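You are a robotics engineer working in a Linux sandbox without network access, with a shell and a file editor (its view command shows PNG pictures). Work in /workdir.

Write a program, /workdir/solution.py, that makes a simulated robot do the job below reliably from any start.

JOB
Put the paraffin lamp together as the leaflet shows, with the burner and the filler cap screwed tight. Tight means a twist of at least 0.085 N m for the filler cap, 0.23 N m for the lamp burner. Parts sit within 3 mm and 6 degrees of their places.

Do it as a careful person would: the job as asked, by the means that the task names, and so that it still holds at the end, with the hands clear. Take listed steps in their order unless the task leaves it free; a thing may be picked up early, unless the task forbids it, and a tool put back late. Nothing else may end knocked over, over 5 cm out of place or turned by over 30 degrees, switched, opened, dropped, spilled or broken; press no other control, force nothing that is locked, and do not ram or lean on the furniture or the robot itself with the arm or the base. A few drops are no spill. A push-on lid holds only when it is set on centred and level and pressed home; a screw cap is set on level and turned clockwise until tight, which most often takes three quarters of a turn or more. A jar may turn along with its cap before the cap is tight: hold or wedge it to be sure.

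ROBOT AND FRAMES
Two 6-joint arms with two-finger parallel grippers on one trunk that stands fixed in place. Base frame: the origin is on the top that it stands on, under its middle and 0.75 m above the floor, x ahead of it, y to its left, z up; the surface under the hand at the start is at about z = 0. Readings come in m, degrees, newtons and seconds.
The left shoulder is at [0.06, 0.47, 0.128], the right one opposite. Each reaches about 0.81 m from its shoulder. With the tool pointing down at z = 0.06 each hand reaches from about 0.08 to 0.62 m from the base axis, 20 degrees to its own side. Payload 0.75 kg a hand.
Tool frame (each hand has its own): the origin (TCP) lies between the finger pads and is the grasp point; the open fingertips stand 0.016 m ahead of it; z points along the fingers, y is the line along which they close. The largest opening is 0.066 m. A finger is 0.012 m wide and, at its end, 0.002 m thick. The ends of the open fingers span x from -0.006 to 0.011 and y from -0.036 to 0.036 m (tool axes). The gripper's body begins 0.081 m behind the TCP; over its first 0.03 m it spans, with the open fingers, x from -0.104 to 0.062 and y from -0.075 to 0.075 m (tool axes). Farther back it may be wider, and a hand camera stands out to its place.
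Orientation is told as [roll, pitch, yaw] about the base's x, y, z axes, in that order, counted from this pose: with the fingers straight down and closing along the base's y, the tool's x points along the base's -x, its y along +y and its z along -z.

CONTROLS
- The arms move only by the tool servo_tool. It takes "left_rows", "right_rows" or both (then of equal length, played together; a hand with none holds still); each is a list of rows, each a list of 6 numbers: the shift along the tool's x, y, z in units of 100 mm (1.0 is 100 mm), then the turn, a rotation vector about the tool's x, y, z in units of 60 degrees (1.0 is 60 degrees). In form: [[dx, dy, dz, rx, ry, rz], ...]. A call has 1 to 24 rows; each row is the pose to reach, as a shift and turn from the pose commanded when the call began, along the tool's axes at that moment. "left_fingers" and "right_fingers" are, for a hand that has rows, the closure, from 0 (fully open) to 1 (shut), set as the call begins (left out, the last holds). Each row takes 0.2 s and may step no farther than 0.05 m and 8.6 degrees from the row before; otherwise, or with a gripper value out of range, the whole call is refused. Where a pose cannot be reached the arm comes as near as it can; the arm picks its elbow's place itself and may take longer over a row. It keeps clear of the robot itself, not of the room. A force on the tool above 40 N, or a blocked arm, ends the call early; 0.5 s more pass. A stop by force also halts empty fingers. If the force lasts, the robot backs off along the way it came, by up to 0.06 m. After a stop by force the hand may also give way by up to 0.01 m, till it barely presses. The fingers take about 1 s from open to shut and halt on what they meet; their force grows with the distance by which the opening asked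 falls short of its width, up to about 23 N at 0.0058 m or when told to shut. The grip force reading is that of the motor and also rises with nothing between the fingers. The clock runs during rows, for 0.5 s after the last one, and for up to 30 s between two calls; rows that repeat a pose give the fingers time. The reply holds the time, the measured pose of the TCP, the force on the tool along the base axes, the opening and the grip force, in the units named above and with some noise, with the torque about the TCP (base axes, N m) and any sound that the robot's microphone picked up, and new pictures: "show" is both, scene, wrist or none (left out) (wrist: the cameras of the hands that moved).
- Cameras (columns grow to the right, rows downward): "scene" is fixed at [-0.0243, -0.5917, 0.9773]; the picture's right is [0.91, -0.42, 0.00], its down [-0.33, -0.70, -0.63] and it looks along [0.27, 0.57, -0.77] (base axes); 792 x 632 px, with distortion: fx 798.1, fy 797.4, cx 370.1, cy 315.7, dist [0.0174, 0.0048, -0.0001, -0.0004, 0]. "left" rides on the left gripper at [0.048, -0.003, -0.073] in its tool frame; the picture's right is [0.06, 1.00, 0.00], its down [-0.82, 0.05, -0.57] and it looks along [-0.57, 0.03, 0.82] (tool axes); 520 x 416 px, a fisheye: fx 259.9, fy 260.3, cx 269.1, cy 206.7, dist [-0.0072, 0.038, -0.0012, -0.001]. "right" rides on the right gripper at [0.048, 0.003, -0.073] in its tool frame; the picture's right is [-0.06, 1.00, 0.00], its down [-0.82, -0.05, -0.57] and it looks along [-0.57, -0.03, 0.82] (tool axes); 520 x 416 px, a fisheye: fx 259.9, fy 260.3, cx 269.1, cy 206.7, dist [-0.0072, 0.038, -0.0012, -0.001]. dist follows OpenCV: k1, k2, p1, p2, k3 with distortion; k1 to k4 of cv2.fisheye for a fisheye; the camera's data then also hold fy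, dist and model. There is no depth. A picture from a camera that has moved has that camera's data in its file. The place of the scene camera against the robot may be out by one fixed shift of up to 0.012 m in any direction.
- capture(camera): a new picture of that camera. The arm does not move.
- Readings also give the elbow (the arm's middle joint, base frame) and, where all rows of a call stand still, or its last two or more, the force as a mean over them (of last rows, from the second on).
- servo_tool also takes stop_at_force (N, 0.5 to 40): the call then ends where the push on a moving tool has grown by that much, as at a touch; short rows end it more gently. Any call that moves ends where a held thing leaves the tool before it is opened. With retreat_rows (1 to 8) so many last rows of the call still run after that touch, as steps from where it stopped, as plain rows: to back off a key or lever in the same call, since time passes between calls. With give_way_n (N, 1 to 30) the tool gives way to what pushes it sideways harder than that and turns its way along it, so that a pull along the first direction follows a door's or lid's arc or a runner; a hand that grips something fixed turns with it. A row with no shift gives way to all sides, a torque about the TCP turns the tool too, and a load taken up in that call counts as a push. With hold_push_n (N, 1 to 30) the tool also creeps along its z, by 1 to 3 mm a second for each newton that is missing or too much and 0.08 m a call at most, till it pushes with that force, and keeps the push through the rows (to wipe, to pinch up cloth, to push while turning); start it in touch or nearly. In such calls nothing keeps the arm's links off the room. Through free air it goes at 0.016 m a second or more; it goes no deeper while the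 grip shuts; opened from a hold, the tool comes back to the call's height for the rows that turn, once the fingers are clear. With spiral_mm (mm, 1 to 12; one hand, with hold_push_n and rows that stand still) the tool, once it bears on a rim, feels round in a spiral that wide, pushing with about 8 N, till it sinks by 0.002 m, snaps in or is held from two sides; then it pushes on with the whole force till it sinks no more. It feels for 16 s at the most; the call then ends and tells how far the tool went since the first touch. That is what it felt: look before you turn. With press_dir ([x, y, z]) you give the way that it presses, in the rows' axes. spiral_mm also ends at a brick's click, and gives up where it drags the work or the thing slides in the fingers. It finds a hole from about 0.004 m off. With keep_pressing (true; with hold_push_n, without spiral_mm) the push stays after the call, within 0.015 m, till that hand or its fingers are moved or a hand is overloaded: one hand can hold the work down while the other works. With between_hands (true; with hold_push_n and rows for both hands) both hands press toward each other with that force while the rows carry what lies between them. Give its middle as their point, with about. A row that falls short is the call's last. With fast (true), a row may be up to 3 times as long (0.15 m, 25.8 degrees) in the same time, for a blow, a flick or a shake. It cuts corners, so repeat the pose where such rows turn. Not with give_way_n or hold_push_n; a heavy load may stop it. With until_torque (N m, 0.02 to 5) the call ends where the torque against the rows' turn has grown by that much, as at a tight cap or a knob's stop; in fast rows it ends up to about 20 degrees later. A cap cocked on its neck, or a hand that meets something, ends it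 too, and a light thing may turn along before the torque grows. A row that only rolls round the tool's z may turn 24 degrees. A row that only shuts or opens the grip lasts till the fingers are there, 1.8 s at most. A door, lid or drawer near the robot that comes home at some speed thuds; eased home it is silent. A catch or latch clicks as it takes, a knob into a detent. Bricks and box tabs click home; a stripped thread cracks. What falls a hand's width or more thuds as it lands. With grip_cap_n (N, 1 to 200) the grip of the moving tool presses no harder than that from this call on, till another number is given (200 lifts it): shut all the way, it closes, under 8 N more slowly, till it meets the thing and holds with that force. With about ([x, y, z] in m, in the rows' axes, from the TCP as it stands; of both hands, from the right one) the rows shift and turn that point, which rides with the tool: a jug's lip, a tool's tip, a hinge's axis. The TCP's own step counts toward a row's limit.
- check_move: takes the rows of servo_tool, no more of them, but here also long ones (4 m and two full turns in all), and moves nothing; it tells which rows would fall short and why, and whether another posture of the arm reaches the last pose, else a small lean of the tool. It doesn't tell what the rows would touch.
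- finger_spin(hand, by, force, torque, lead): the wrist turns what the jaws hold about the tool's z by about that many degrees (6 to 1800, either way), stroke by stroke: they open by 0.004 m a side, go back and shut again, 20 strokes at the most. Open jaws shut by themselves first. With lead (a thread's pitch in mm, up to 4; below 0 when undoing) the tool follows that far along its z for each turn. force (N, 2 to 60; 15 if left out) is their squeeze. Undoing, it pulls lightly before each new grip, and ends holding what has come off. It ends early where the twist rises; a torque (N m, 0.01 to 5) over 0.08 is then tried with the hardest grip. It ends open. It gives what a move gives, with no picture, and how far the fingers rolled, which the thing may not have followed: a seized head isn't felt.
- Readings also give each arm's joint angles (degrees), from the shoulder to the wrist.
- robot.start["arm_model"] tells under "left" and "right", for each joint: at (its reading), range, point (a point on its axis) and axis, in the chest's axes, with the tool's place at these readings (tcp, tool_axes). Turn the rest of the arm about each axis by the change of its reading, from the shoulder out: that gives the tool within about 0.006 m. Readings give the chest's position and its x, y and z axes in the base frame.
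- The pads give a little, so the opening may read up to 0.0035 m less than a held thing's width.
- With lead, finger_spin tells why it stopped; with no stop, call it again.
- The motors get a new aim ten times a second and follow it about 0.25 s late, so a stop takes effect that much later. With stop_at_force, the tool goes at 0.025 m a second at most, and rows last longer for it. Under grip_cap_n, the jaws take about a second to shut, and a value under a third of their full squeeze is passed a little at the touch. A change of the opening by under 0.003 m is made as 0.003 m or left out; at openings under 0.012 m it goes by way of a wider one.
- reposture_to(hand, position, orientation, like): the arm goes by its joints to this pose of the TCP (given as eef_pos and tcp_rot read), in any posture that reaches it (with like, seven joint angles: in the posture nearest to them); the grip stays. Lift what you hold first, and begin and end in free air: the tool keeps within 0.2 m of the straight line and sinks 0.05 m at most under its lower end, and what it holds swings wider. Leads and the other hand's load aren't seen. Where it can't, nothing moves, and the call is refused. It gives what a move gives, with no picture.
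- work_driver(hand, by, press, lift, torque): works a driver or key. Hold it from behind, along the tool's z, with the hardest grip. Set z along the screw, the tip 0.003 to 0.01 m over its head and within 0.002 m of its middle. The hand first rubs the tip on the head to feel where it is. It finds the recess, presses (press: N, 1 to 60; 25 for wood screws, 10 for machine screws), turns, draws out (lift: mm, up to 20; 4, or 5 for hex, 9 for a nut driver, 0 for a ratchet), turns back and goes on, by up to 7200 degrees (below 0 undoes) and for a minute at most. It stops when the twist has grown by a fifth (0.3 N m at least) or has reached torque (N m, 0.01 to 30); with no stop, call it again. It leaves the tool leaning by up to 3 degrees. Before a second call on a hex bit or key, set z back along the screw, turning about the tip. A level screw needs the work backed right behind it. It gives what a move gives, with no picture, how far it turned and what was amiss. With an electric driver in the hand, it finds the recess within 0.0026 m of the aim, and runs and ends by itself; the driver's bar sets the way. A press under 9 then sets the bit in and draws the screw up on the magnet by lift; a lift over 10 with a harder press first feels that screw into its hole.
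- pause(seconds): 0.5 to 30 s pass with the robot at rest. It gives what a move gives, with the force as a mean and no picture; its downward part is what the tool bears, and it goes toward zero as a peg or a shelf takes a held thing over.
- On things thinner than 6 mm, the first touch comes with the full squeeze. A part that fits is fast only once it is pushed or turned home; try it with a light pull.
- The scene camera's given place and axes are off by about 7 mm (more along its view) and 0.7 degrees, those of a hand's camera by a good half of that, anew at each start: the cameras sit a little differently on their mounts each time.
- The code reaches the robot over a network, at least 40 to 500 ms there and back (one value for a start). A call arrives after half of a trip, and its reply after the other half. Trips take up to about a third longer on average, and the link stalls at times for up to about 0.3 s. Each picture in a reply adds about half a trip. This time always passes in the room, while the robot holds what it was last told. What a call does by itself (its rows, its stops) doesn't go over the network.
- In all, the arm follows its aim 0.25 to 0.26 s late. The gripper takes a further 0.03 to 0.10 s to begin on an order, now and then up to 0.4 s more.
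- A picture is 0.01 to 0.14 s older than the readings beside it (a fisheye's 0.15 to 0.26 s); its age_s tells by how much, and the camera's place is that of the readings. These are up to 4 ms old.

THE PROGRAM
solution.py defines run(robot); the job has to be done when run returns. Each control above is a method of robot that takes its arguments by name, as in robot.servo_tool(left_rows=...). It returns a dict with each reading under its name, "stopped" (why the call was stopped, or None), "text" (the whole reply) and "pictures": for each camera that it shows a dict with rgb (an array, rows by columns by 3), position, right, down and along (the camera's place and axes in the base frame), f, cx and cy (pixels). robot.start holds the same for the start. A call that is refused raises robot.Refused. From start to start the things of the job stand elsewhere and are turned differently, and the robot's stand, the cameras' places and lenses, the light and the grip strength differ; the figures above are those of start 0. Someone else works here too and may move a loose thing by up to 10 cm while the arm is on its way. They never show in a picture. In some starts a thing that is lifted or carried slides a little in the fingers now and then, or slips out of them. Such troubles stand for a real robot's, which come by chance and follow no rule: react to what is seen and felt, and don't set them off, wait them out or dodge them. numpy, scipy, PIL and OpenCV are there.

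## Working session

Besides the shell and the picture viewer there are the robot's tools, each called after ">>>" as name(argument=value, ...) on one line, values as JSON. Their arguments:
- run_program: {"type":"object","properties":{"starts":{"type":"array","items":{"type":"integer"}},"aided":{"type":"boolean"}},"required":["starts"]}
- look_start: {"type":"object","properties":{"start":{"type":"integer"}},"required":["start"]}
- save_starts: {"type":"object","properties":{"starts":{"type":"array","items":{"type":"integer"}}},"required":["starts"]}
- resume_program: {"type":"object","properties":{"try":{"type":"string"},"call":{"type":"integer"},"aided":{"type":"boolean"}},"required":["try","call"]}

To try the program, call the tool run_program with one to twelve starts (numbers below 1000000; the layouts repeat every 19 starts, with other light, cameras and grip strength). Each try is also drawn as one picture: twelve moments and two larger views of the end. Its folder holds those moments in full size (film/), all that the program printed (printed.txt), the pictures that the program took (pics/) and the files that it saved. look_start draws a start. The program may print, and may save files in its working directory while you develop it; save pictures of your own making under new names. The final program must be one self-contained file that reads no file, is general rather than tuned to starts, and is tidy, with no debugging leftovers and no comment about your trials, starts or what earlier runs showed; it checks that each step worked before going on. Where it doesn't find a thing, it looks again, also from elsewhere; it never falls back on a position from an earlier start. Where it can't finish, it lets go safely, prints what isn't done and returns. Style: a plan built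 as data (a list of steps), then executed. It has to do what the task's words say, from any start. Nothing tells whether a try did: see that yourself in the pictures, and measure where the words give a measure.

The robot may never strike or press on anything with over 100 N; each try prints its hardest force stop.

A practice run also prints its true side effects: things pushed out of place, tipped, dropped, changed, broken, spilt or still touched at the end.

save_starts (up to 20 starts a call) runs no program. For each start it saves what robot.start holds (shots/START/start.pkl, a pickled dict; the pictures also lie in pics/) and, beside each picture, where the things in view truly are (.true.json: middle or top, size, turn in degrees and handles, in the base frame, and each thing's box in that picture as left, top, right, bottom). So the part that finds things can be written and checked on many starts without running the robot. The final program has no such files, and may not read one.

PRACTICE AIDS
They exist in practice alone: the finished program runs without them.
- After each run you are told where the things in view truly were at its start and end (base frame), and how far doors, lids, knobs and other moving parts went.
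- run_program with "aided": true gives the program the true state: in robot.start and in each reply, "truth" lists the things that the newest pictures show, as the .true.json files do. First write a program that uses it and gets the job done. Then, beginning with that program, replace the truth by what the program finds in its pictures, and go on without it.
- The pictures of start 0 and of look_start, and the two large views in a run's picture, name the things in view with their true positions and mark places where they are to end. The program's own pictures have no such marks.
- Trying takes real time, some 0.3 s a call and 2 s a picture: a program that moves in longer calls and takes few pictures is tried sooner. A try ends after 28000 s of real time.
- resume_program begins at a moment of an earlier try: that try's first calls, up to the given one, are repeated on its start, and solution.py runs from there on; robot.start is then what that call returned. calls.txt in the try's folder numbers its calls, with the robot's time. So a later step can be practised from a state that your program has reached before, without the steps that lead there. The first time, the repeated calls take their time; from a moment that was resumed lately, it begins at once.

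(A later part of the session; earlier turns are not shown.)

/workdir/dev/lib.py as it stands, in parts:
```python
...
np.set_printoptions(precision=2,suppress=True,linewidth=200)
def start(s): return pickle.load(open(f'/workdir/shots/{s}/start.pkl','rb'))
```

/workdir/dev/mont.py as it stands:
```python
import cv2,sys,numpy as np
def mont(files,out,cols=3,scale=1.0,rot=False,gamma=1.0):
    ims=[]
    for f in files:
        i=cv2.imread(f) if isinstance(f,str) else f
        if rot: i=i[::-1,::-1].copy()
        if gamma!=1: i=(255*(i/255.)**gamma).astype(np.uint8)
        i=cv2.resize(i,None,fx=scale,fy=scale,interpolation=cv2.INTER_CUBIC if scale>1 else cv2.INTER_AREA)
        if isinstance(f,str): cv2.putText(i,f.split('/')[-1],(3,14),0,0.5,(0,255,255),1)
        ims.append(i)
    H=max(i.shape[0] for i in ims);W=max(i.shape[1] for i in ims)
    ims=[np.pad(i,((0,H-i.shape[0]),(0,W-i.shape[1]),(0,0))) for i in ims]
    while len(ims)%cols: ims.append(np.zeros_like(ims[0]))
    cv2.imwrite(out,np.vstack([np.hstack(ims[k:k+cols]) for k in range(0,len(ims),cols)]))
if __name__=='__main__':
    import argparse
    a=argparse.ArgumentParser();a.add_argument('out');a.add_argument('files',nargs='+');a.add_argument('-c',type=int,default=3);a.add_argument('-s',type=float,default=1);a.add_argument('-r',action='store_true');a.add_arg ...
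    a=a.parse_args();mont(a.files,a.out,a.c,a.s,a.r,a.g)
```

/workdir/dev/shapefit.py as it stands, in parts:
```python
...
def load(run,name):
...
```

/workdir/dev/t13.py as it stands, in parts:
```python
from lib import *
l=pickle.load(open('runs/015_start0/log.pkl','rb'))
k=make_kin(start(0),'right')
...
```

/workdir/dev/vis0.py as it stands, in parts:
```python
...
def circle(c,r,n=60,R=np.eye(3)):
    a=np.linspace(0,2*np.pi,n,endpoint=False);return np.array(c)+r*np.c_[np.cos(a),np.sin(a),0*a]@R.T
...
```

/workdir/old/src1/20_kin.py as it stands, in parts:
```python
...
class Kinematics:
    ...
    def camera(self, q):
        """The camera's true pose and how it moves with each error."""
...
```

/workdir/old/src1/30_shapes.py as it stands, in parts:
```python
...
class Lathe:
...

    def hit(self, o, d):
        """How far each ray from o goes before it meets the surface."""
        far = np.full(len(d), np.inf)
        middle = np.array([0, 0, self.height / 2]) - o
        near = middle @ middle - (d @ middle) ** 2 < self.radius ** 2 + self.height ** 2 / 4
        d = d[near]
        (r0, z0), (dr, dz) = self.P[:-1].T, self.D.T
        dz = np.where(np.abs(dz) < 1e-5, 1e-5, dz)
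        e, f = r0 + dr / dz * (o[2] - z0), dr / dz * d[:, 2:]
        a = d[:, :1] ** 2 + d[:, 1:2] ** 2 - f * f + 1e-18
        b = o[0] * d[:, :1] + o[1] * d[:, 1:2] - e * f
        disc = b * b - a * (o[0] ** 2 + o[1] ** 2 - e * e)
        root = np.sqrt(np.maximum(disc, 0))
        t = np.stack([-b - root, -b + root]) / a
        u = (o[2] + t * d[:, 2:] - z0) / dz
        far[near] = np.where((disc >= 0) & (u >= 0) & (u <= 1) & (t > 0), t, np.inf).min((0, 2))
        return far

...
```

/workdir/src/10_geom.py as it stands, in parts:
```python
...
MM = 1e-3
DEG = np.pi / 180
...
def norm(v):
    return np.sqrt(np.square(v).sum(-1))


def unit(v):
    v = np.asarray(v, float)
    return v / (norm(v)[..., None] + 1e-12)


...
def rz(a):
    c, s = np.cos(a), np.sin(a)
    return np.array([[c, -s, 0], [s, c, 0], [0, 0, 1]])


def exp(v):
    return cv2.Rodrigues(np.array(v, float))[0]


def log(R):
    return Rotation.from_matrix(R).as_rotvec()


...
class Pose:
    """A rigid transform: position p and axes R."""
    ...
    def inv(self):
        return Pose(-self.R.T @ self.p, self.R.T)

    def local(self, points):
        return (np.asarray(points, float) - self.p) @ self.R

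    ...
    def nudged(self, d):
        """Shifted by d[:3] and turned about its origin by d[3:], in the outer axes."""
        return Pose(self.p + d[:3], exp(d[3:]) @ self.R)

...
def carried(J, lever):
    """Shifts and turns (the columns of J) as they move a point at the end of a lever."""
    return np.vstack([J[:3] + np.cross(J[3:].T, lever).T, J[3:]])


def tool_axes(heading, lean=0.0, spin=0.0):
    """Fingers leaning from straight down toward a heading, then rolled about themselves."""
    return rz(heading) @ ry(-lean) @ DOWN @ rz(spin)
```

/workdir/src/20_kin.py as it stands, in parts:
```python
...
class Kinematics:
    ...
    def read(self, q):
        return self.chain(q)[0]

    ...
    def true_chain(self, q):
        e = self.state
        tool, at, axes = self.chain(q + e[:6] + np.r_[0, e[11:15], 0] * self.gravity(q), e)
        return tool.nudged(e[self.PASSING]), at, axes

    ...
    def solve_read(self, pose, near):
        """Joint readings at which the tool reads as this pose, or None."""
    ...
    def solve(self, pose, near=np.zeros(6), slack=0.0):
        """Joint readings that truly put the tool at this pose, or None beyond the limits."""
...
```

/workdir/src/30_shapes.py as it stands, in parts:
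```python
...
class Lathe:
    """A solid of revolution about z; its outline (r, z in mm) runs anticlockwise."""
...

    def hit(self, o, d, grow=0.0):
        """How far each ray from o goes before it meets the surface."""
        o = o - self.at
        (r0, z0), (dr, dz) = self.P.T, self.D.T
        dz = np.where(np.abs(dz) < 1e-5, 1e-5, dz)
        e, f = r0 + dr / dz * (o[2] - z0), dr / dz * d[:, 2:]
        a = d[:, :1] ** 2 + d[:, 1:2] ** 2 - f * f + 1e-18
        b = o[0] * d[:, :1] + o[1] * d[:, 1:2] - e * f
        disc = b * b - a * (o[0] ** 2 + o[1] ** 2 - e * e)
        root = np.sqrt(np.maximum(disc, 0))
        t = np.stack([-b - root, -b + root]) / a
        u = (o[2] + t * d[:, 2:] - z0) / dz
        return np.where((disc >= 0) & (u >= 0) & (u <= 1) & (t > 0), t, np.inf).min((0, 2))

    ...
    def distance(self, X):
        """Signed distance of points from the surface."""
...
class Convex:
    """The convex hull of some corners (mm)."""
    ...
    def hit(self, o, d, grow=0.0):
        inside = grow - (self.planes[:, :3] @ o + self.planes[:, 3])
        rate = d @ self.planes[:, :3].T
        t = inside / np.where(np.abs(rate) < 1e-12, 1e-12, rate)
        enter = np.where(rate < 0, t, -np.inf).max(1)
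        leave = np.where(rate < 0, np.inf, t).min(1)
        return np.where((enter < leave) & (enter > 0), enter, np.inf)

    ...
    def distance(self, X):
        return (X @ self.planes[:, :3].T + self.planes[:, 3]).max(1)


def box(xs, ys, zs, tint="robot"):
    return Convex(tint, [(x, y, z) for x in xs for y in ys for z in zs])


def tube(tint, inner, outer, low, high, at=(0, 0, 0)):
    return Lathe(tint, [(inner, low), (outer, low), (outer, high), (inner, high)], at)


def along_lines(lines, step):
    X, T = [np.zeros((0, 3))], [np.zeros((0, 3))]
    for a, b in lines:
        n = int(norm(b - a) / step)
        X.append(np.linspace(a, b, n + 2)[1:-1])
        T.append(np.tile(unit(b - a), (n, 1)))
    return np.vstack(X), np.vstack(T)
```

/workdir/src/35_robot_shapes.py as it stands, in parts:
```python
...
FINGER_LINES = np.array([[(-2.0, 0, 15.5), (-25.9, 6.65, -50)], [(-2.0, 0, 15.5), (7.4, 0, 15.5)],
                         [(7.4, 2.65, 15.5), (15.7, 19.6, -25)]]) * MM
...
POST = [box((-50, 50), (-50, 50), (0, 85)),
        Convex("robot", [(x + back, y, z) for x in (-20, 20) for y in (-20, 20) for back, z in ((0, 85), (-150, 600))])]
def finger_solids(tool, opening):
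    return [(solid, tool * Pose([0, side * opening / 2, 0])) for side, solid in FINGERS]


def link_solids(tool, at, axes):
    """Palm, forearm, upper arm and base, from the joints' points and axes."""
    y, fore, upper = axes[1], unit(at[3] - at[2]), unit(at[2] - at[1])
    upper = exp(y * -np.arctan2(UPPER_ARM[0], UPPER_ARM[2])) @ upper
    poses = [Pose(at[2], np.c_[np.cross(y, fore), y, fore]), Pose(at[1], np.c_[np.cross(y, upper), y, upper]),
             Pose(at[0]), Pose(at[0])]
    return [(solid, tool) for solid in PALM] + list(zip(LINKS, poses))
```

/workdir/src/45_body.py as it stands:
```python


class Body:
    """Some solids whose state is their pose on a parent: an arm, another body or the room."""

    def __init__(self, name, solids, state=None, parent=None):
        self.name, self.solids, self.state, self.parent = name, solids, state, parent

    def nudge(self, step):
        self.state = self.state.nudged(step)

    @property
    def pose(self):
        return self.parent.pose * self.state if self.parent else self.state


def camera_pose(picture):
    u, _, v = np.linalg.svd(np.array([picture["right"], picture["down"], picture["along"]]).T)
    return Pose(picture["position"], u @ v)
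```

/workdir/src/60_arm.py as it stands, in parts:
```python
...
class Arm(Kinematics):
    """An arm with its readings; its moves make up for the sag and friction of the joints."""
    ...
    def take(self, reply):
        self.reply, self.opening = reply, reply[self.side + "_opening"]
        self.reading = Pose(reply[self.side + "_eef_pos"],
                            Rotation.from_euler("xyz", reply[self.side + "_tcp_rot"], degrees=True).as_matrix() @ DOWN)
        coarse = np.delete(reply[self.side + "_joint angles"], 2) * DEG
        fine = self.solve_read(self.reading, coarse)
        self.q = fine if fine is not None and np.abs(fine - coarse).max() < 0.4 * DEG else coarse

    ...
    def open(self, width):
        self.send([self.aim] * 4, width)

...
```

View /workdir/tmp/a.png

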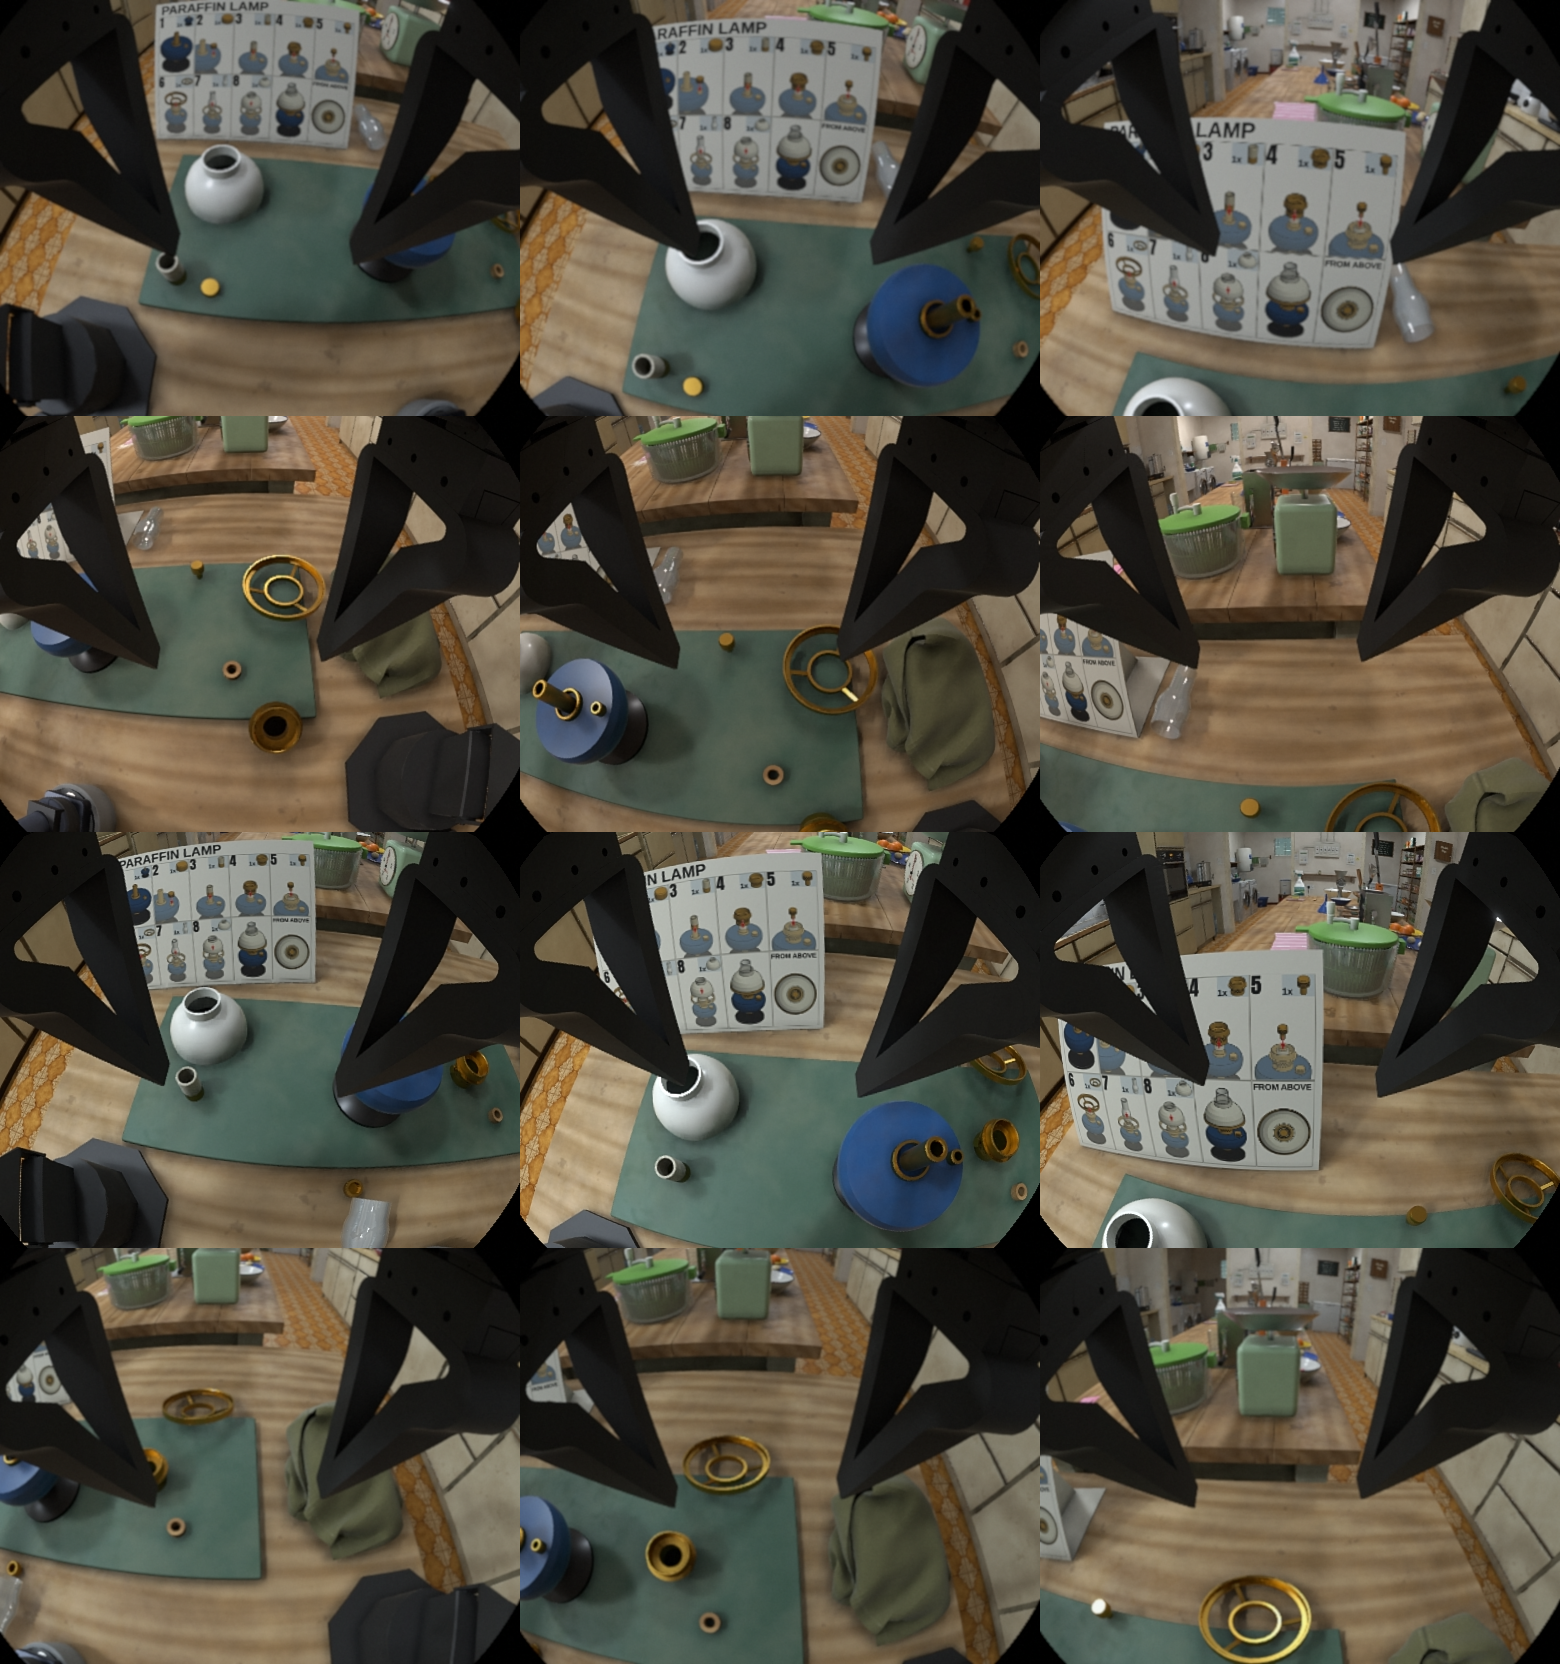

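```bash
cd /workdir; rm src/45_body.py
cat > src/37_part_shapes.py <<'E'


# ---------------------------------------------------------------- the shapes of the job's things

BOARD_TOP = 12 * MM
BOARD = [box((-150, 150), (-370, 370), (0, 12), "green")]
HOLDER = [tube("wood", 6.5, 12.5, 0, 12)]
FONT = [Lathe("dark", [(0, 0), (62, 0), (62, 3.5), (45, 12), (25, 21), (16, 29), (16, 43), (0, 43)]),
        Lathe("blue", [(0, 43), (16, 43), (33, 50), (52, 57.5), (64, 67), (69, 79), (70.7, 92), (66.6, 108.5),
                       (0, 108.5)]),
        tube("brass", 16, 20.5, 108.5, 116.5), tube("brass", 6, 10.5, 108.5, 165),
        tube("brass", 4, 8.25, 108.5, 121, at=(52, 0, 0))]
CAP = [Lathe("brass", [(0, 11), (8.6, 11), (8.6, 0), (12.2, 0), (12.2, 14), (0, 14)])]
WICK = [tube("brass", 11.7, 14.6, 0, 19.6), tube("white", 11.7, 14.6, 19.6, 53)]
BURNER = [Lathe("brass", [(15.7, 9), (22, 9), (22, 0), (25.4, 0), (25.4, 31.7), (34, 31.7), (34, 35), (28.6, 35),
                          (28.6, 50), (26, 50), (26, 34.5), (15.7, 34.5)])]
SPREADER = [Lathe("brass", [(0, 0), (3.8, 0), (5.1, 2), (5.1, 21), (11.6, 21), (11.6, 34), (10.6, 35), (0, 35)])]
RING = [tube("brass", 29.5, 34.5, 0, 10.5),
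        Lathe("brass", [(60.5, 16), (70.5, 16), (70.5, 28), (67.5, 28), (67.5, 19), (60.5, 19)]),
        *(Convex("brass", np.array([(x, y, z + up) for x, z in ((34, 6), (61, 16)) for y in (-2.5, 2.5)
                                    for up in (0, 3)]) @ rz(turn * DEG).T) for turn in (0, 120, 240))]
CHIMNEY = [Lathe("glass", [(23.3, 0), (25.3, 0), (25.3, 14), (26.2, 24), (28.1, 34), (28.5, 44), (28.1, 54),
                           (24.5, 64), (20.6, 76), (19.7, 90), (19.7, 134), (17.7, 134), (17.7, 90), (18.6, 76),
                           (26.1, 54), (26.1, 34), (23.3, 14)])]
SHADE = [Lathe("white", [(62, 0), (65, 0), (65.5, 14), (63.5, 28), (57.5, 42), (45, 54), (38, 62), (29.5, 65),
                         (29.5, 80), (26, 80), (26, 62), (42, 52), (54.5, 40), (60.5, 27)])]
E
cat > src/40_view.py <<'E'


# ---------------------------------------------------------------- bodies and pictures

class Body:
    """Some solids; the state is their pose on a parent: an arm, another body, or the room (None)."""

    def __init__(self, name, solids, state=None, parent=None):
        self.name, self.solids, self.state, self.parent = name, solids, state, parent

    def nudge(self, step):
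        self.state = self.state.nudged(step)

    @property
    def pose(self):
        return self.parent.pose * self.state if self.parent else self.state

    def motion(self):
        """The pose, and how it shifts and turns with each state on which it depends."""
        outer, links = self.parent.motion() if self.parent else (Pose(), {})
        pose = outer * self.state
        links = {item: carried(J, pose.p - outer.p) for item, J in links.items()}
        return pose, {**links, self: np.kron(np.eye(2), outer.R)}


def placed(bodies):
    return [(solid, pose) for body in bodies for pose in [body.pose] for solid in body.solids]


def camera_pose(picture):
    u, _, v = np.linalg.svd(np.array([picture["right"], picture["down"], picture["along"]]).T)
    return Pose(picture["position"], u @ v)


def sample(image, uv):
    """Bilinear values of an image at pixels (rows, columns, 2)."""
    return cv2.remap(image, uv.astype(np.float32), None, cv2.INTER_LINEAR, borderMode=cv2.BORDER_REPLICATE)


def blur(image, width):
    return cv2.GaussianBlur(image, (0, 0), width)


class View:
    """A picture with its lens, its camera, and the robot's solids that screen parts of it."""

    TONES = np.float32([[0.25, 0.25, 0.25], [-1, 1, 0], [0, -0.7, 0.7]])
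    TURNS = 8

    def __init__(self, picture, camera, screens):
        self.camera, self.screens = camera, screens
        self.f = np.array([picture["f"], picture.get("fy", picture["f"])])
        self.c = np.array([picture["cx"], picture["cy"]])
        self.k = np.r_[picture.get("dist", []), np.zeros(5)]
        self.fisheye = picture.get("model") == "fisheye"
        self.rgb = blur(np.float32(picture["rgb"]), 0.8) + 12
        self.size = np.array(self.rgb.shape[1::-1])
        self.gx, self.gy = (cv2.Sobel(self.rgb, -1, x, 1 - x, scale=1 / 8) for x in (1, 0))
        self.fields = {}

    def freeze(self):
        self.camera = Body("camera", [], self.camera.pose)

    def pixels(self, Y):
        """Where points given in the camera's axes appear."""
        k = self.k
        if self.fisheye:
            r = np.hypot(Y[..., 0], Y[..., 1]) + 1e-12
            t = np.minimum(np.arctan2(r, Y[..., 2]), 1.6)
            u = t * t
            gain = t * (1 + u * (k[0] + u * (k[1] + u * (k[2] + u * k[3])))) / r
            return Y[..., :2] * gain[..., None] * self.f + self.c
        x, y = (Y[..., i] / np.maximum(Y[..., 2], 1e-3) for i in (0, 1))
        u = np.minimum(x * x + y * y, 2)
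        gain = 1 + u * (k[0] + u * (k[1] + u * k[4]))
        return np.stack([x * gain + 2 * k[2] * x * y + k[3] * (u + 2 * x * x),
                         y * gain + k[2] * (u + 2 * y * y) + 2 * k[3] * x * y], -1) * self.f + self.c

    def project(self, X):
        return self.pixels(self.camera.pose.local(X))

    def rays(self, uv):
        d, k = (np.asarray(uv, float) - self.c) / self.f, self.k
        r = norm(d) + 1e-12
        t = np.linspace(0, 1.5, 400)
        if self.fisheye:
            t = np.interp(r, t * np.polyval([k[3], k[2], k[1], k[0], 1], t * t), t)
        else:
            t = np.arctan(np.interp(r, t * np.polyval([k[4], k[1], k[0], 1], t * t), t))
        return np.concatenate([d * (np.sin(t) / r)[..., None], np.cos(t)[..., None]], -1) @ self.camera.pose.R.T

    def covers(self, uv, rim=3):
        inside = np.all((uv > rim) & (uv < self.size - 1 - rim), -1)
        return inside & (norm((uv - self.c) / self.f) < 1.08)

    def depth(self, rays, solids):
        """How far each ray from the camera goes before it meets one of these placed solids."""
        eye, far = self.camera.pose.p, np.full(len(rays), np.inf)
        for solid, pose in solids:
            to = pose(solid.middle) - eye
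            near = np.flatnonzero(rays @ to > np.sqrt(max(to @ to - (solid.size + 3 * MM) ** 2, 0)) - 0.05 * solid.size)
            if len(near):
                far[near] = np.minimum(far[near], solid.hit(pose.local(eye), rays[near] @ pose.R))
        return far

    def sees(self, X, solids):
        """Which points are in the picture and hidden neither by the robot nor by these solids."""
        seen = self.covers(self.project(X))
        to = X[seen] - self.camera.pose.p
        opaque = [(solid, pose) for solid, pose in self.screens + solids if solid.tint != "glass"]
        seen[seen] = self.depth(unit(to), opaque) > norm(to) - 1.5 * MM
        return seen

    def field(self, green, level):
        """For each pixel and direction of a normal, how much edge lies within about 2 ** level pixels."""
        if (green, level) not in self.fields:
            if level:
                wide = cv2.dilate(self.field(green, level - 1), np.ones((3, 3)))
                self.fields[green, level] = cv2.pyrDown(wide)
            else:
                self.fields[green, level] = np.dstack([self.ridges(green, turn * np.pi / self.TURNS)
                                                       for turn in range(self.TURNS * (1 + green))])
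        return self.fields[green, level]

    def ridges(self, green, turn):
        if "tones" not in self.fields:
            self.fields["tones"] = [cv2.transform(g / blur(self.rgb, 2), self.TONES) for g in (self.gx, self.gy)]
        (gx, gy), c, s = self.fields["tones"], float(np.cos(turn)), float(np.sin(turn))
        across, along = contrast(gx * c + gy * s, green), contrast(gy * c - gx * s, False)
        edge = np.maximum(across - along * (0.3 if green else 0.8), 0)
        edge = np.maximum(edge - blur(edge, 3) - 0.002, 0)
        return edge / (edge + 0.015)


def contrast(change, green):
    """The size of a change of tones; for a green thing, only that of leaving green."""
    return np.maximum(-change[..., 1], 0) if green else np.sqrt(np.einsum("...i,...i", change, change))


class Outline:
    """The edges of a body that one view can see."""

    def __init__(self, view, body, others, gap=3.0):
        self.view, self.body = view, body
        self.green = body.solids[0].tint == "green"
        self.faint = 0.004 if body.solids[0].tint == "glass" else 0.01
        pose = body.pose
        eye = pose.local(view.camera.pose.p)
        self.scale = view.f[0] / max(norm(eye - body.solids[0].middle), 0.05)
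        step = max(gap / self.scale, body.solids[0].size / 70)
        X, T = (np.vstack(a) for a in zip(*(solid.edges(eye, step) for solid in body.solids)))
        seen = view.sees(pose(X), placed([body] + [other for other in others if other is not body]))
        self.X, self.T, self.gap = X[seen], T[seen], step * self.scale

    def locate(self, belief):
        """Project the edges, and tell how their pixels move with the belief's states."""
        (pose, moves), (camera, turns) = self.body.motion(), self.view.camera.motion()
        X = pose(self.X)
        self.uv = self.view.pixels(camera.local(X))
        slope = (self.view.pixels(camera.local(X[:, None] + np.eye(3) * 1e-5)) - self.uv[:, None]) * 1e5
        self.along = unit(np.einsum("ni,nij->nj", self.T @ pose.R.T, slope))
        self.normal = self.along[:, ::-1] * [1, -1]
        slope = slope.transpose(0, 2, 1)
        shift = belief.stacked(moves) - carried(belief.stacked(turns), pose.p - camera.p)
        return np.concatenate([slope, np.cross((X - pose.p)[:, None], slope)], 2) @ shift

    def merit(self, uv, level):
        """How much edge lies under the points, for each set of their pixels."""
        field = self.view.field(self.green, level)
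        turn = np.rint(np.arctan2(self.normal[:, 1], self.normal[:, 0]) * View.TURNS / np.pi).astype(int)
        u, v = np.clip(np.rint(uv / 2 ** level), 0, np.array(field.shape[1::-1]) - 1).astype(int).T
        return field[v, u, turn[:, None] % field.shape[2]].sum(0)

    def nearest(self, sigma):
        """For each point, the offset of the likeliest edge along its normal, and its weight."""
        view, steps = self.view, np.arange(-10, 10.1) / 2
        uv = self.uv[:, None] + self.normal[:, None] * steps[:, None]
        level = sample(view.rgb, uv).mean(1, keepdims=True)
        gx, gy = (sample(g, uv) / level @ View.TONES.T for g in (view.gx, view.gy))
        across, along = (contrast(gx * d[:, :1, None] + gy * d[:, 1:, None], green)
                         for d, green in ((self.normal, self.green), (self.along, False)))
        a, b, c = across[:, :-2], across[:, 1:-1], across[:, 2:]
        clear = np.clip(b - along[:, 1:-1] * (0.4 if self.green else 1.2) - self.faint / 2, 0, None)
        merit = ((b >= a) & (b > c)) * np.sqrt(clear) * np.exp(-(steps[1:-1] / sigma) ** 2 / 4.5)
        at = np.arange(len(b)), merit.argmax(1)
        offset = steps[1:-1][at[1]] + 0.25 * (a - c)[at] / np.minimum((a - 2 * b + c)[at], -1e-9)
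        return offset, (merit[at] > 0) * np.minimum(clear[at] / (3 * self.faint), 1) / (1 + (offset / sigma) ** 2) ** 2
E
cat > src/45_belief.py <<'E'


# ---------------------------------------------------------------- estimating poses

def spread(shift, turn, about=(0, 0, 0)):
    """Covariance of a pose that may shift (mm) and turn (degrees) about a point (from its origin)."""
    root = carried(np.diag(np.r_[np.ones(3) * shift * MM, np.ones(3) * turn * DEG]), -np.array(about, float))
    return root @ root.T


class Belief:
    """The joint uncertainty of some states, kept up to date with pictures (an iterated Kalman filter)."""

    def __init__(self):
        self.slots, self.P = {}, np.zeros((0, 0))
        self.random = np.random.default_rng(0)

    def reset(self, item, covariance):
        if item not in self.slots:
            self.slots[item] = slice(len(self.P), len(self.P) + len(covariance))
            self.P = np.pad(self.P, (0, len(covariance)))
        slot = self.slots[item]
        self.P[slot], self.P[:, slot] = 0, 0
        self.P[slot, slot] = covariance

    def loosen(self, item, covariance):
        self.P[self.slots[item], self.slots[item]] += covariance

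    def fade(self, arm, keep):
        """Forget a share of the errors that hold only near one posture."""
        at = np.r_[self.slots[arm]][arm.PASSING]
        self.P[at] *= keep
        self.P[:, at] *= keep
        self.P[at, at] += (1 - keep ** 2) * arm.SPREAD[arm.PASSING] ** 2
        arm.state[arm.PASSING] *= keep

    def stacked(self, links):
        J = np.zeros((6, len(self.P)))
        for item, block in links.items():
            if item in self.slots:
                J[:, self.slots[item]] = block
        return J

    def move(self, step):
        for item, slot in self.slots.items():
            item.nudge(step[slot])

    def search(self, outlines, root):
        """The likeliest of the states within the uncertainty, by particles that move to ever sharper edges."""
        flows = [outline.locate(self) @ root for outline in outlines]
        normal = np.vstack([np.einsum("ni,nij->nj", o.normal, flow) for o, flow in zip(outlines, flows)])
        _, size, ways = np.linalg.svd(normal / np.sqrt(len(normal)), full_matrices=False)
        size, ways = size[size > 0.5], ways[size > 0.5]
        if not len(size):
            return np.zeros(len(root))
        flows = [flow @ ways.T for flow in flows]
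        z, top = self.random.normal(0, 1.3, (500, len(size))), int(np.clip(np.log2(size[0] / 2.5), 0, 3))
        z[0] = 0
        for level in np.repeat(np.arange(top, -1, -1), 4):
            merit = sum(o.merit(o.uv + (flow @ z.T).transpose(2, 0, 1), level) for o, flow in zip(outlines, flows))
            best = z[np.argsort(np.square(z).sum(1) / 2 - 120 * merit / len(normal))[:24]]
            jump = np.minimum(0.8, 1.5 * 2 ** level / size) * self.random.uniform(0.1, 1, (240, 1))
            z = np.vstack([best, np.repeat(best, 10, 0) + jump * self.random.normal(size=jump.shape)])
        return best[0] @ ways

    def fit(self, views, body, others=(), least=0.3):
        """Move the states till the body's edges lie on those of the pictures.

        Returns the share of its edges that were found, None if too few are in sight; under `least` nothing changes.
        """
        def outlines(gap):
            found = [Outline(view, body, others, gap) for view in views]
            return [outline for outline in found if len(outline.X) * outline.gap > 25]

        before = {item: item.state for item in self.slots}
        root = np.linalg.cholesky(self.P + 1e-13 * np.eye(len(self.P)))
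        lines, support = outlines(4.0), None
        if lines:
            z = self.search(lines, root)
            self.move(root @ z)
            lines = outlines(2.5)
        for sigma in (2.5, 1.8, 1.3, 1.0, 0.9, 0.9) if lines else ():
            H, pull, found = np.eye(len(z)), -z, []
            for line in lines:
                flow = line.locate(self)
                A = np.einsum("ni,nij->nj", line.normal, flow) @ root
                offset, weight = line.nearest(sigma)
                found.append(weight)
                weight = weight * min(line.gap / 12, 25 / (weight.sum() + 1)) / (0.4 ** 2 + (0.2 * MM * line.scale) ** 2)
                H, pull = H + A.T @ (A * weight[:, None]), pull + A.T @ (weight * offset)
            step = np.linalg.solve(H, pull)
            self.move(root @ step)
            z, support = z + step, np.concatenate(found).mean()
        if support is not None and support >= least:
            self.P = root @ np.linalg.solve(H, root.T)
        else:
            for item, state in before.items():
                item.state = state
        return support
E
python3 - <<'E'
import re
p='/workdir/src/30_shapes.py';s=open(p).read()
s=s.replace("def hit(self, o, d, grow=0.0):\n        \"\"\"How far","def hit(self, o, d):\n        \"\"\"How far")
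s=s.replace("def hit(self, o, d, grow=0.0):\n        inside = grow - (","def hit(self, o, d):\n        inside = 1.5 * MM * (self.tint == \"robot\") - (")
s=s.replace('''def box(xs''','''class Lines:
    """Straight edges that hide nothing."""

    tint = "glass"

    def __init__(self, lines):
        self.lines, self.middle, self.size = lines, np.mean(lines, (0, 1)), 0.05

    def edges(self, o, step):
        return along_lines(self.lines, step)


def box(xs''')
open(p,'w').write(s)
E
cat > dev/nl.py <<'E'
import glob,json,pickle,time,sys
for f in sorted(glob.glob('/workdir/src/*.py')): exec(compile(open(f).read(),f,'exec'))
from mont import mont
def draw(im,uv,col=(255,0,0),sc=1,r=1):
    for a in np.reshape(uv,(-1,2)):
        if np.isfinite(a).all() and abs(a).max()<3000: cv2.circle(im,(int(((a[0]+.5)*sc-.5)*16),int(((a[1]+.5)*sc-.5)*16)),int(r*16),col,-1,cv2.LINE_AA,4)
np.set_printoptions(precision=2,suppress=True,linewidth=200)
def start(s): return pickle.load(open(f'/workdir/shots/{s}/start.pkl','rb'))
def survey_log(s): return pickle.load(open(glob.glob(f'/workdir/runs/01[78]_start{s}')[0]+'/log.pkl','rb'))
def overlay(v,bodies,sc=1,screens=False,g=.75):
    im=cv2.resize(np.uint8(255*(np.clip(v.rgb[...,::-1]-12,0,255)/255)**g),None,fx=sc,fy=sc,interpolation=cv2.INTER_CUBIC)
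    for b in bodies:
        o=Outline(v,b,bodies,3)
        if len(o.X):
            o.locate(Belief());e,w=o.nearest(1.)
            draw(im,o.uv[w>.3],(0,255,0),sc,.55);draw(im,o.uv[w<=.3],(0,0,255),sc,.55)
    if screens:
        for s,p in v.screens:
            X,_=s.edges(p.local(v.camera.pose.p),.004)
            if len(X): draw(im,v.project(p(X)),(255,255,0),sc,.6)
    return im[::-1,::-1].copy() if v.fisheye else im
E
```

```text
(no output)
```

```bash
cd /workdir; cat > dev/t21.py <<'E'
from nl import *
class Room:
    def __init__(s,start):
        class R: pass
        R.start=start;s.belief=Belief();s.arms=[Arm(R,h,None) for h in ('left','right')]
        for a in s.arms: s.belief.reset(a,np.diag(a.SPREAD**2));s.belief.reset(a.camera,spread(3,.35))
        s.scene=Body('camera',[],camera_pose(start['pictures']['scene']));s.belief.reset(s.scene,spread(7,.7))
    def hear(s,r):
        for a in s.arms:
            q=a.q;a.take(r);s.belief.fade(a,np.exp(-norm(a.q-q)/(40*DEG)))
    def view(s,r,name):
        sc=[(x,Pose()) for x in POST]
        for a in s.arms:
            t=a.true_chain(a.q);sc+=finger_solids(t[0],a.opening)+link_solids(*t)[(4 if name==a.side else 0):]
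        cam=s.scene if name=='scene' else [a for a in s.arms if a.side==name][0].camera
        return View(r['pictures'][name],cam,sc)
def fingers(a): return Body('fingers',[Lines(np.vstack([(FINGER_LINES+[0,a.opening/2,0])*[1,side,1] for side in (-1,1)]))],Pose(),a)
def find_board(views):
    cell=.01;x,y=np.meshgrid(np.arange(-.1,.9,cell),np.arange(-.7,.8,cell),indexing='ij');X=np.stack([x,y,0*x+BOARD_TOP],-1)
    G=np.zeros(x.shape);W=G+1e-3
    for v in views:
        c=sample(v.rgb,v.project(X));seen=v.sees(X.reshape(-1,3),[]).reshape(x.shape)
        G+=seen*np.clip(np.log(c[...,1]/c[...,0])/.15-.3,-1,1);W+=seen
    best=[];k=np.stack(np.meshgrid(*[np.arange(-45,46)*cell]*2,[BOARD_TOP/2],indexing='ij'),-1).reshape(-1,3)
    for t in np.arange(-90,90,3)*DEG:
        d=BOARD[0].distance(k@rz(t)).reshape(91,91);m=cv2.filter2D(G/W,-1,np.where(d<0,1.,-1.*(d<.04)),borderType=0)
        best.append((m.max(),X.reshape(-1,3)[m.argmax()]*[1,1,0],t))
    _,p,t=max(best,key=lambda b:b[0]);return Pose(p,rz(t))
def calibrate(n,verbose=False):
    L=survey_log(n);room=Room(L[0]);B=room.belief;V=[room.view(L[0],'scene')];room.hear(L[1]);V.append(room.view(L[1],'scene'))
    board=Body('board',BOARD,find_board(V));B.reset(board,spread([20,20,.2],[.02,.02,2]));sup=[B.fit(V,board)];fs=[]
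    for r in L[2:]:
        room.hear(r);h=list(r['pictures'])[0];a=[a for a in room.arms if a.side==h][0];v=room.view(r,h)
        sc,v.screens=v.screens,[];fs.append(B.fit([v],fingers(a)));v.screens=sc
        sup.append(B.fit([v],board));V.append(v);v.freeze();v.board=board.pose
    for v in V:
        v.freeze();b=Belief();b.reset(v.camera,spread(3,.2));b.fit([v],board)
    if verbose: print(n,board.pose.p*1e3,np.array(sup,float),np.array(fs,float))
    T={t['name']:t for r in L for t in r['truth']}
    return room,board,V,T
if __name__=='__main__':
    P=[]
    for n in map(int,sys.argv[1:]):
        t=time.time();room,board,V,T=calibrate(n,True);print(time.time()-t)
        P+=[cv2.resize(overlay(v,[board],screens=True),(520,416)) for v in V]
    mont(P[:8],'/workdir/tmp/a.png',3)
E
python3 dev/t21.py 5 0 1 2 3 4 6 7 8 9 10 11 12 13 14 15 16 17 18 2>&1 | paste - -
```

```text
Traceback (most recent call last):	  File "/workdir/dev/t21.py", line 44, in <module>
  File "/workdir/dev/t21.py", line 30, in calibrate	    L=survey_log(n);room=Room(L[0]);B=room.belief;V=[room.view(L[0],'scene')];room.hear(L[1]);V.append(room.view(L[1],'scene'))
                                                                              ~~~~~~~~~^^^^^^	  File "/workdir/dev/t21.py", line 10, in hear
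  File "/workdir/src/60_arm.py", line 25, in take	    self.reply, self.opening = reply, reply[self.side + "_opening"]
                                      ~~~~~^^^^^^^^^^^^^^^^^^^^^^^^	KeyError: 'left_opening'
```

View /workdir/tmp/a.png

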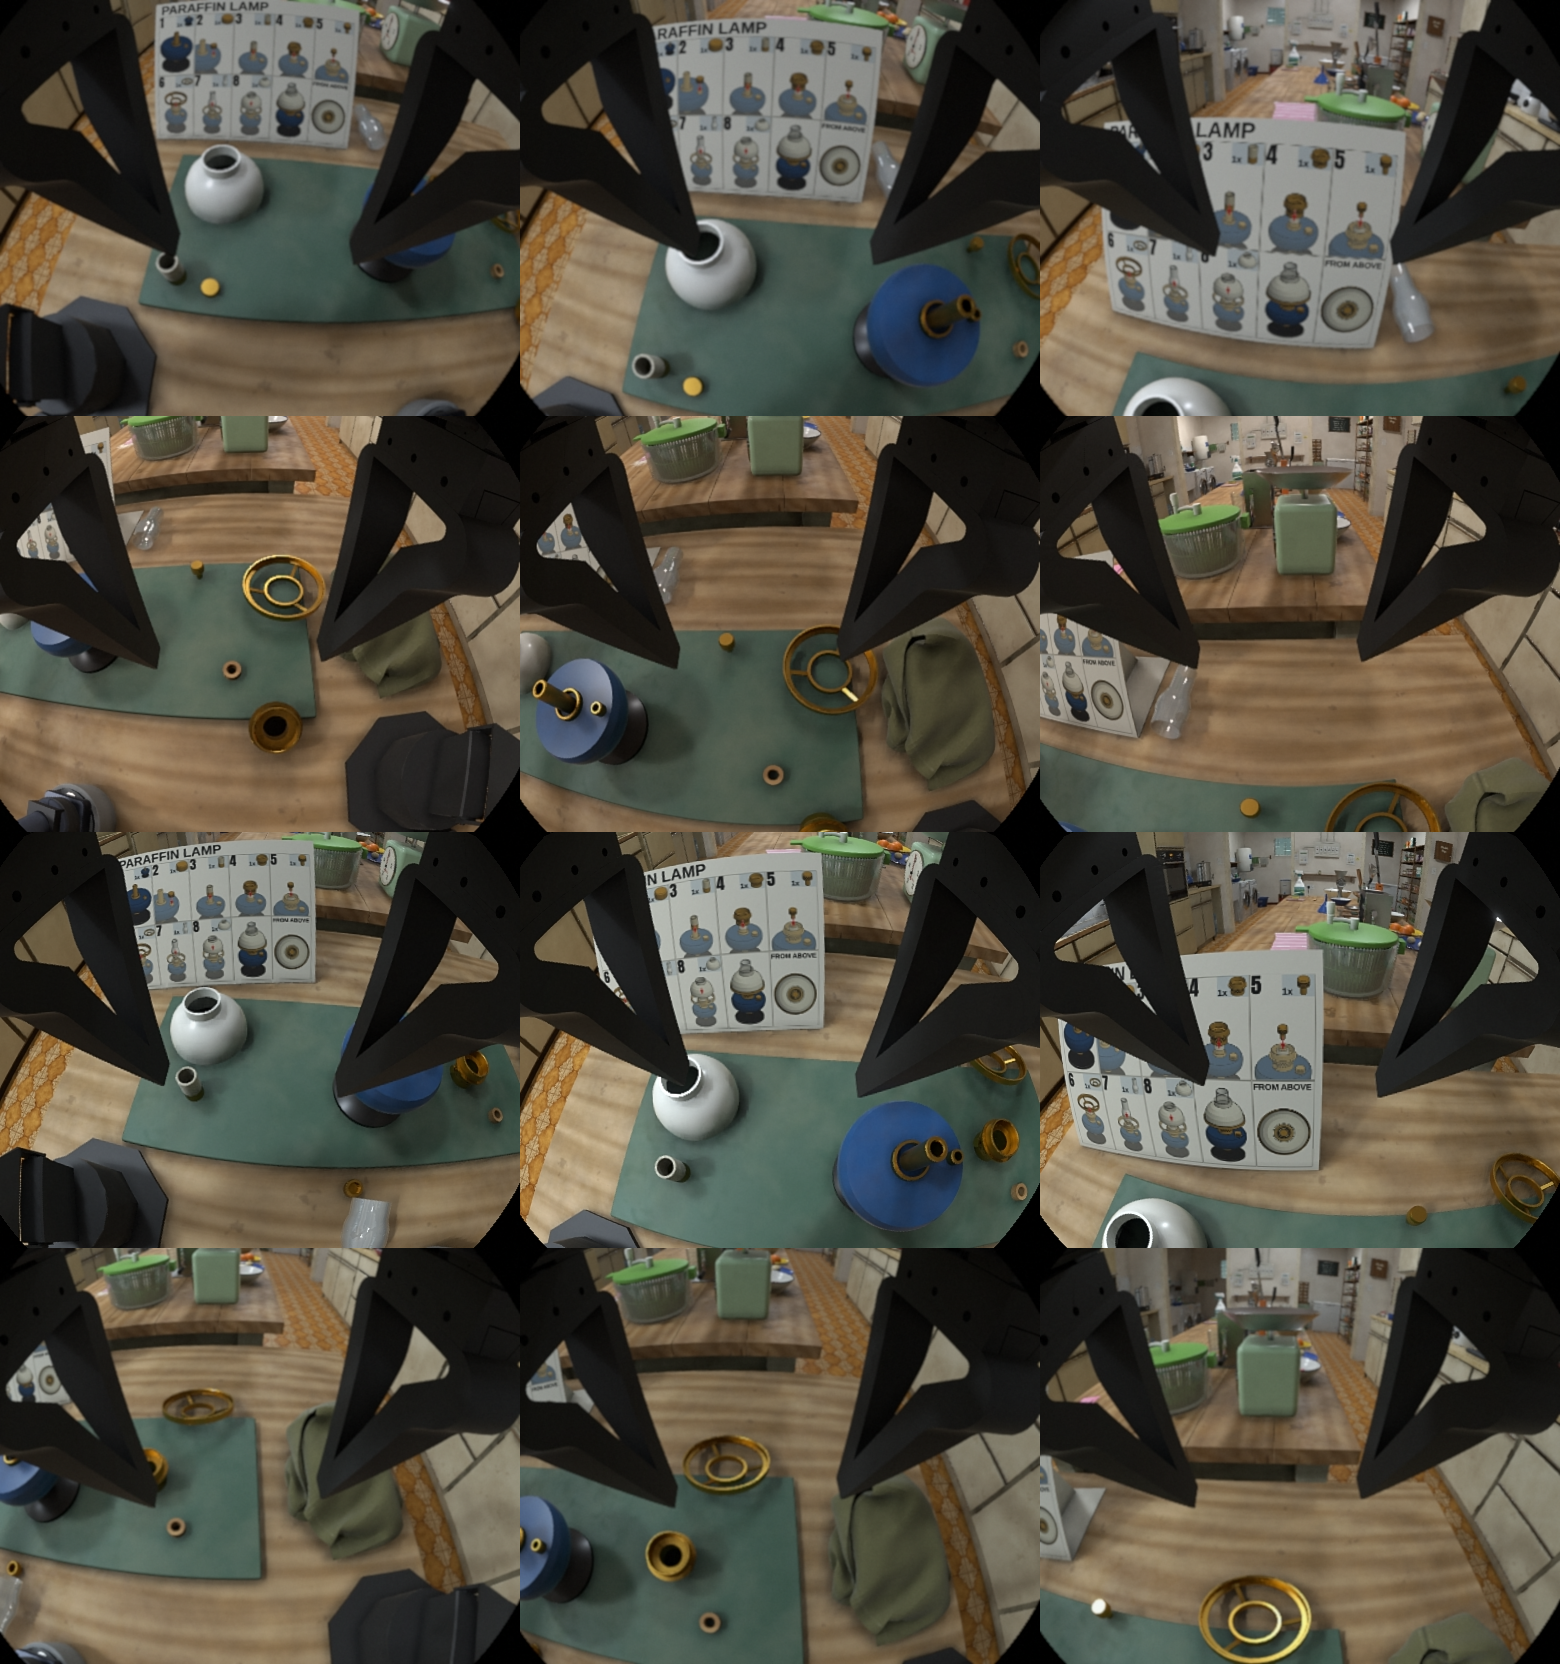

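```bash
cd /workdir; python3 - <<'E'
p='dev/t21.py';s=open(p).read()
s=s.replace("""            q=a.q;a.take(r);s.belief""","""            q=a.q
            if 'left_opening' in r: a.take(r)
            elif a.side in r['pictures']: a.q=a.solve_read(camera_pose(r['pictures'][a.side])*a.mount0.inv(),np.zeros(6))
            else: a.q=a.solve_read(Pose([.26,.5 if a.side=='left' else -.5,.31],tool_axes(0)),np.zeros(6))
            s.belief""")
s=s.replace("s.belief.reset(a.camera,spread(3,.35))","s.belief.reset(a.camera,spread(3,.35));a.mount0=a.camera.state")
open(p,'w').write(s)
E
python3 dev/t21.py 5 0 1 2 3 4 6 7 8 9 10 11 12 13 14 15 16 17 18 2>&1 | paste - -
```

```text
5 [325.52  41.57  -0.01] [0.78 0.84 0.83 0.95 0.69 0.76 0.84] [0.86 0.88 0.79 0.89 0.92 0.88]	2.5260980129241943
0 [328.69  92.16  -0.01] [0.76 0.78 0.89 0.87 0.86 0.93 0.86] [0.88 0.86 0.83 0.85 0.89 0.89]	2.596006155014038
1 [320.83  40.49  -0.01] [0.68 0.83 0.72 0.74 0.85 0.84 0.73] [0.88 0.91 0.87 0.91 0.88 0.87]	1.9697325229644775
2 [321.46  41.59  -0.01] [0.85 0.71 0.86 0.95 0.77 0.87 0.9 ] [0.9  0.91 0.88 0.83 0.89 0.86]	2.553070068359375
3 [331.24  44.47  -0.01] [0.69 0.84 0.85 0.86 0.71 0.67 0.67] [0.8  0.87 0.84 0.85 0.91 0.89]	2.8863799571990967
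4 [333.15  36.57  -0.01] [0.75 0.82 0.65 0.82 0.82 0.83 0.77] [0.86 0.89 0.86 0.89 0.94 0.9 ]	2.0636954307556152
6 [324.5   36.05  -0.02] [0.68 0.82 0.61 0.8  0.75 0.69 0.68] [0.82 0.87 0.85 0.83 0.89 0.9 ]	2.1268935203552246
7 [321.93  39.72  -0.  ] [0.7  0.79 0.76 0.63 0.78 0.78 0.8 ] [0.88 0.87 0.86 0.89 0.89 0.88]	2.660395860671997
8 [324.83  45.78  -0.01] [0.64 0.8  0.8  0.77 0.85 0.79 0.61] [0.88 0.86 0.83 0.88 0.9  0.89]	1.9787554740905762
9 [326.52  41.48  -0.01] [0.74 0.79 0.82 0.87 0.75 0.63 0.79] [0.88 0.89 0.85 0.9  0.93 0.87]	2.3583202362060547
10 [325.79  91.19  -0.01] [0.78 0.83 0.77 0.93 0.63 0.74 0.73] [0.9  0.9  0.9  0.89 0.91 0.87]	2.3245909214019775
11 [322.8   40.91  -0.01] [0.69 0.72 0.78 0.96 0.79 0.84 0.84] [0.89 0.9  0.85 0.92 0.94 0.89]	2.5268359184265137
12 [323.28  38.35  -0.01] [0.82 0.79 0.76 0.88 0.73 0.83 0.79] [0.91 0.89 0.83 0.89 0.91 0.87]	1.999485731124878
13 [323.77  45.87  -0.02] [0.65 0.8  0.75 0.74 0.8  0.87 0.66] [0.87 0.89 0.83 0.9  0.86 0.88]	2.0224857330322266
14 [333.75  94.04  -0.01] [0.74 0.75 0.81 0.87 0.83 0.79 0.82] [0.88 0.87 0.89 0.87 0.89 0.91]	2.005319118499756
15 [325.39  92.1   -0.01] [0.7  0.8  0.77 0.73 0.82 0.87 0.79] [0.85 0.85 0.86 0.85 0.91 0.88]	1.2147362232208252
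16 [328.61  39.03  -0.02] [0.74 0.82 0.69 0.84 0.85 0.83 0.83] [0.83 0.88 0.84 0.87 0.93 0.88]	1.2471389770507812
17 [319.27  84.58  -0.01] [0.78 0.84 0.78 0.87 0.77 0.79 0.73] [0.87 0.9  0.88 0.9  0.92 0.92]	1.2694754600524902
18 [324.31  42.37  -0.01] [0.6  0.77 0.81 0.88 0.77 0.86 0.87] [0.88 0.9  0.83 0.9  0.91 0.91]	1.507169246673584
```

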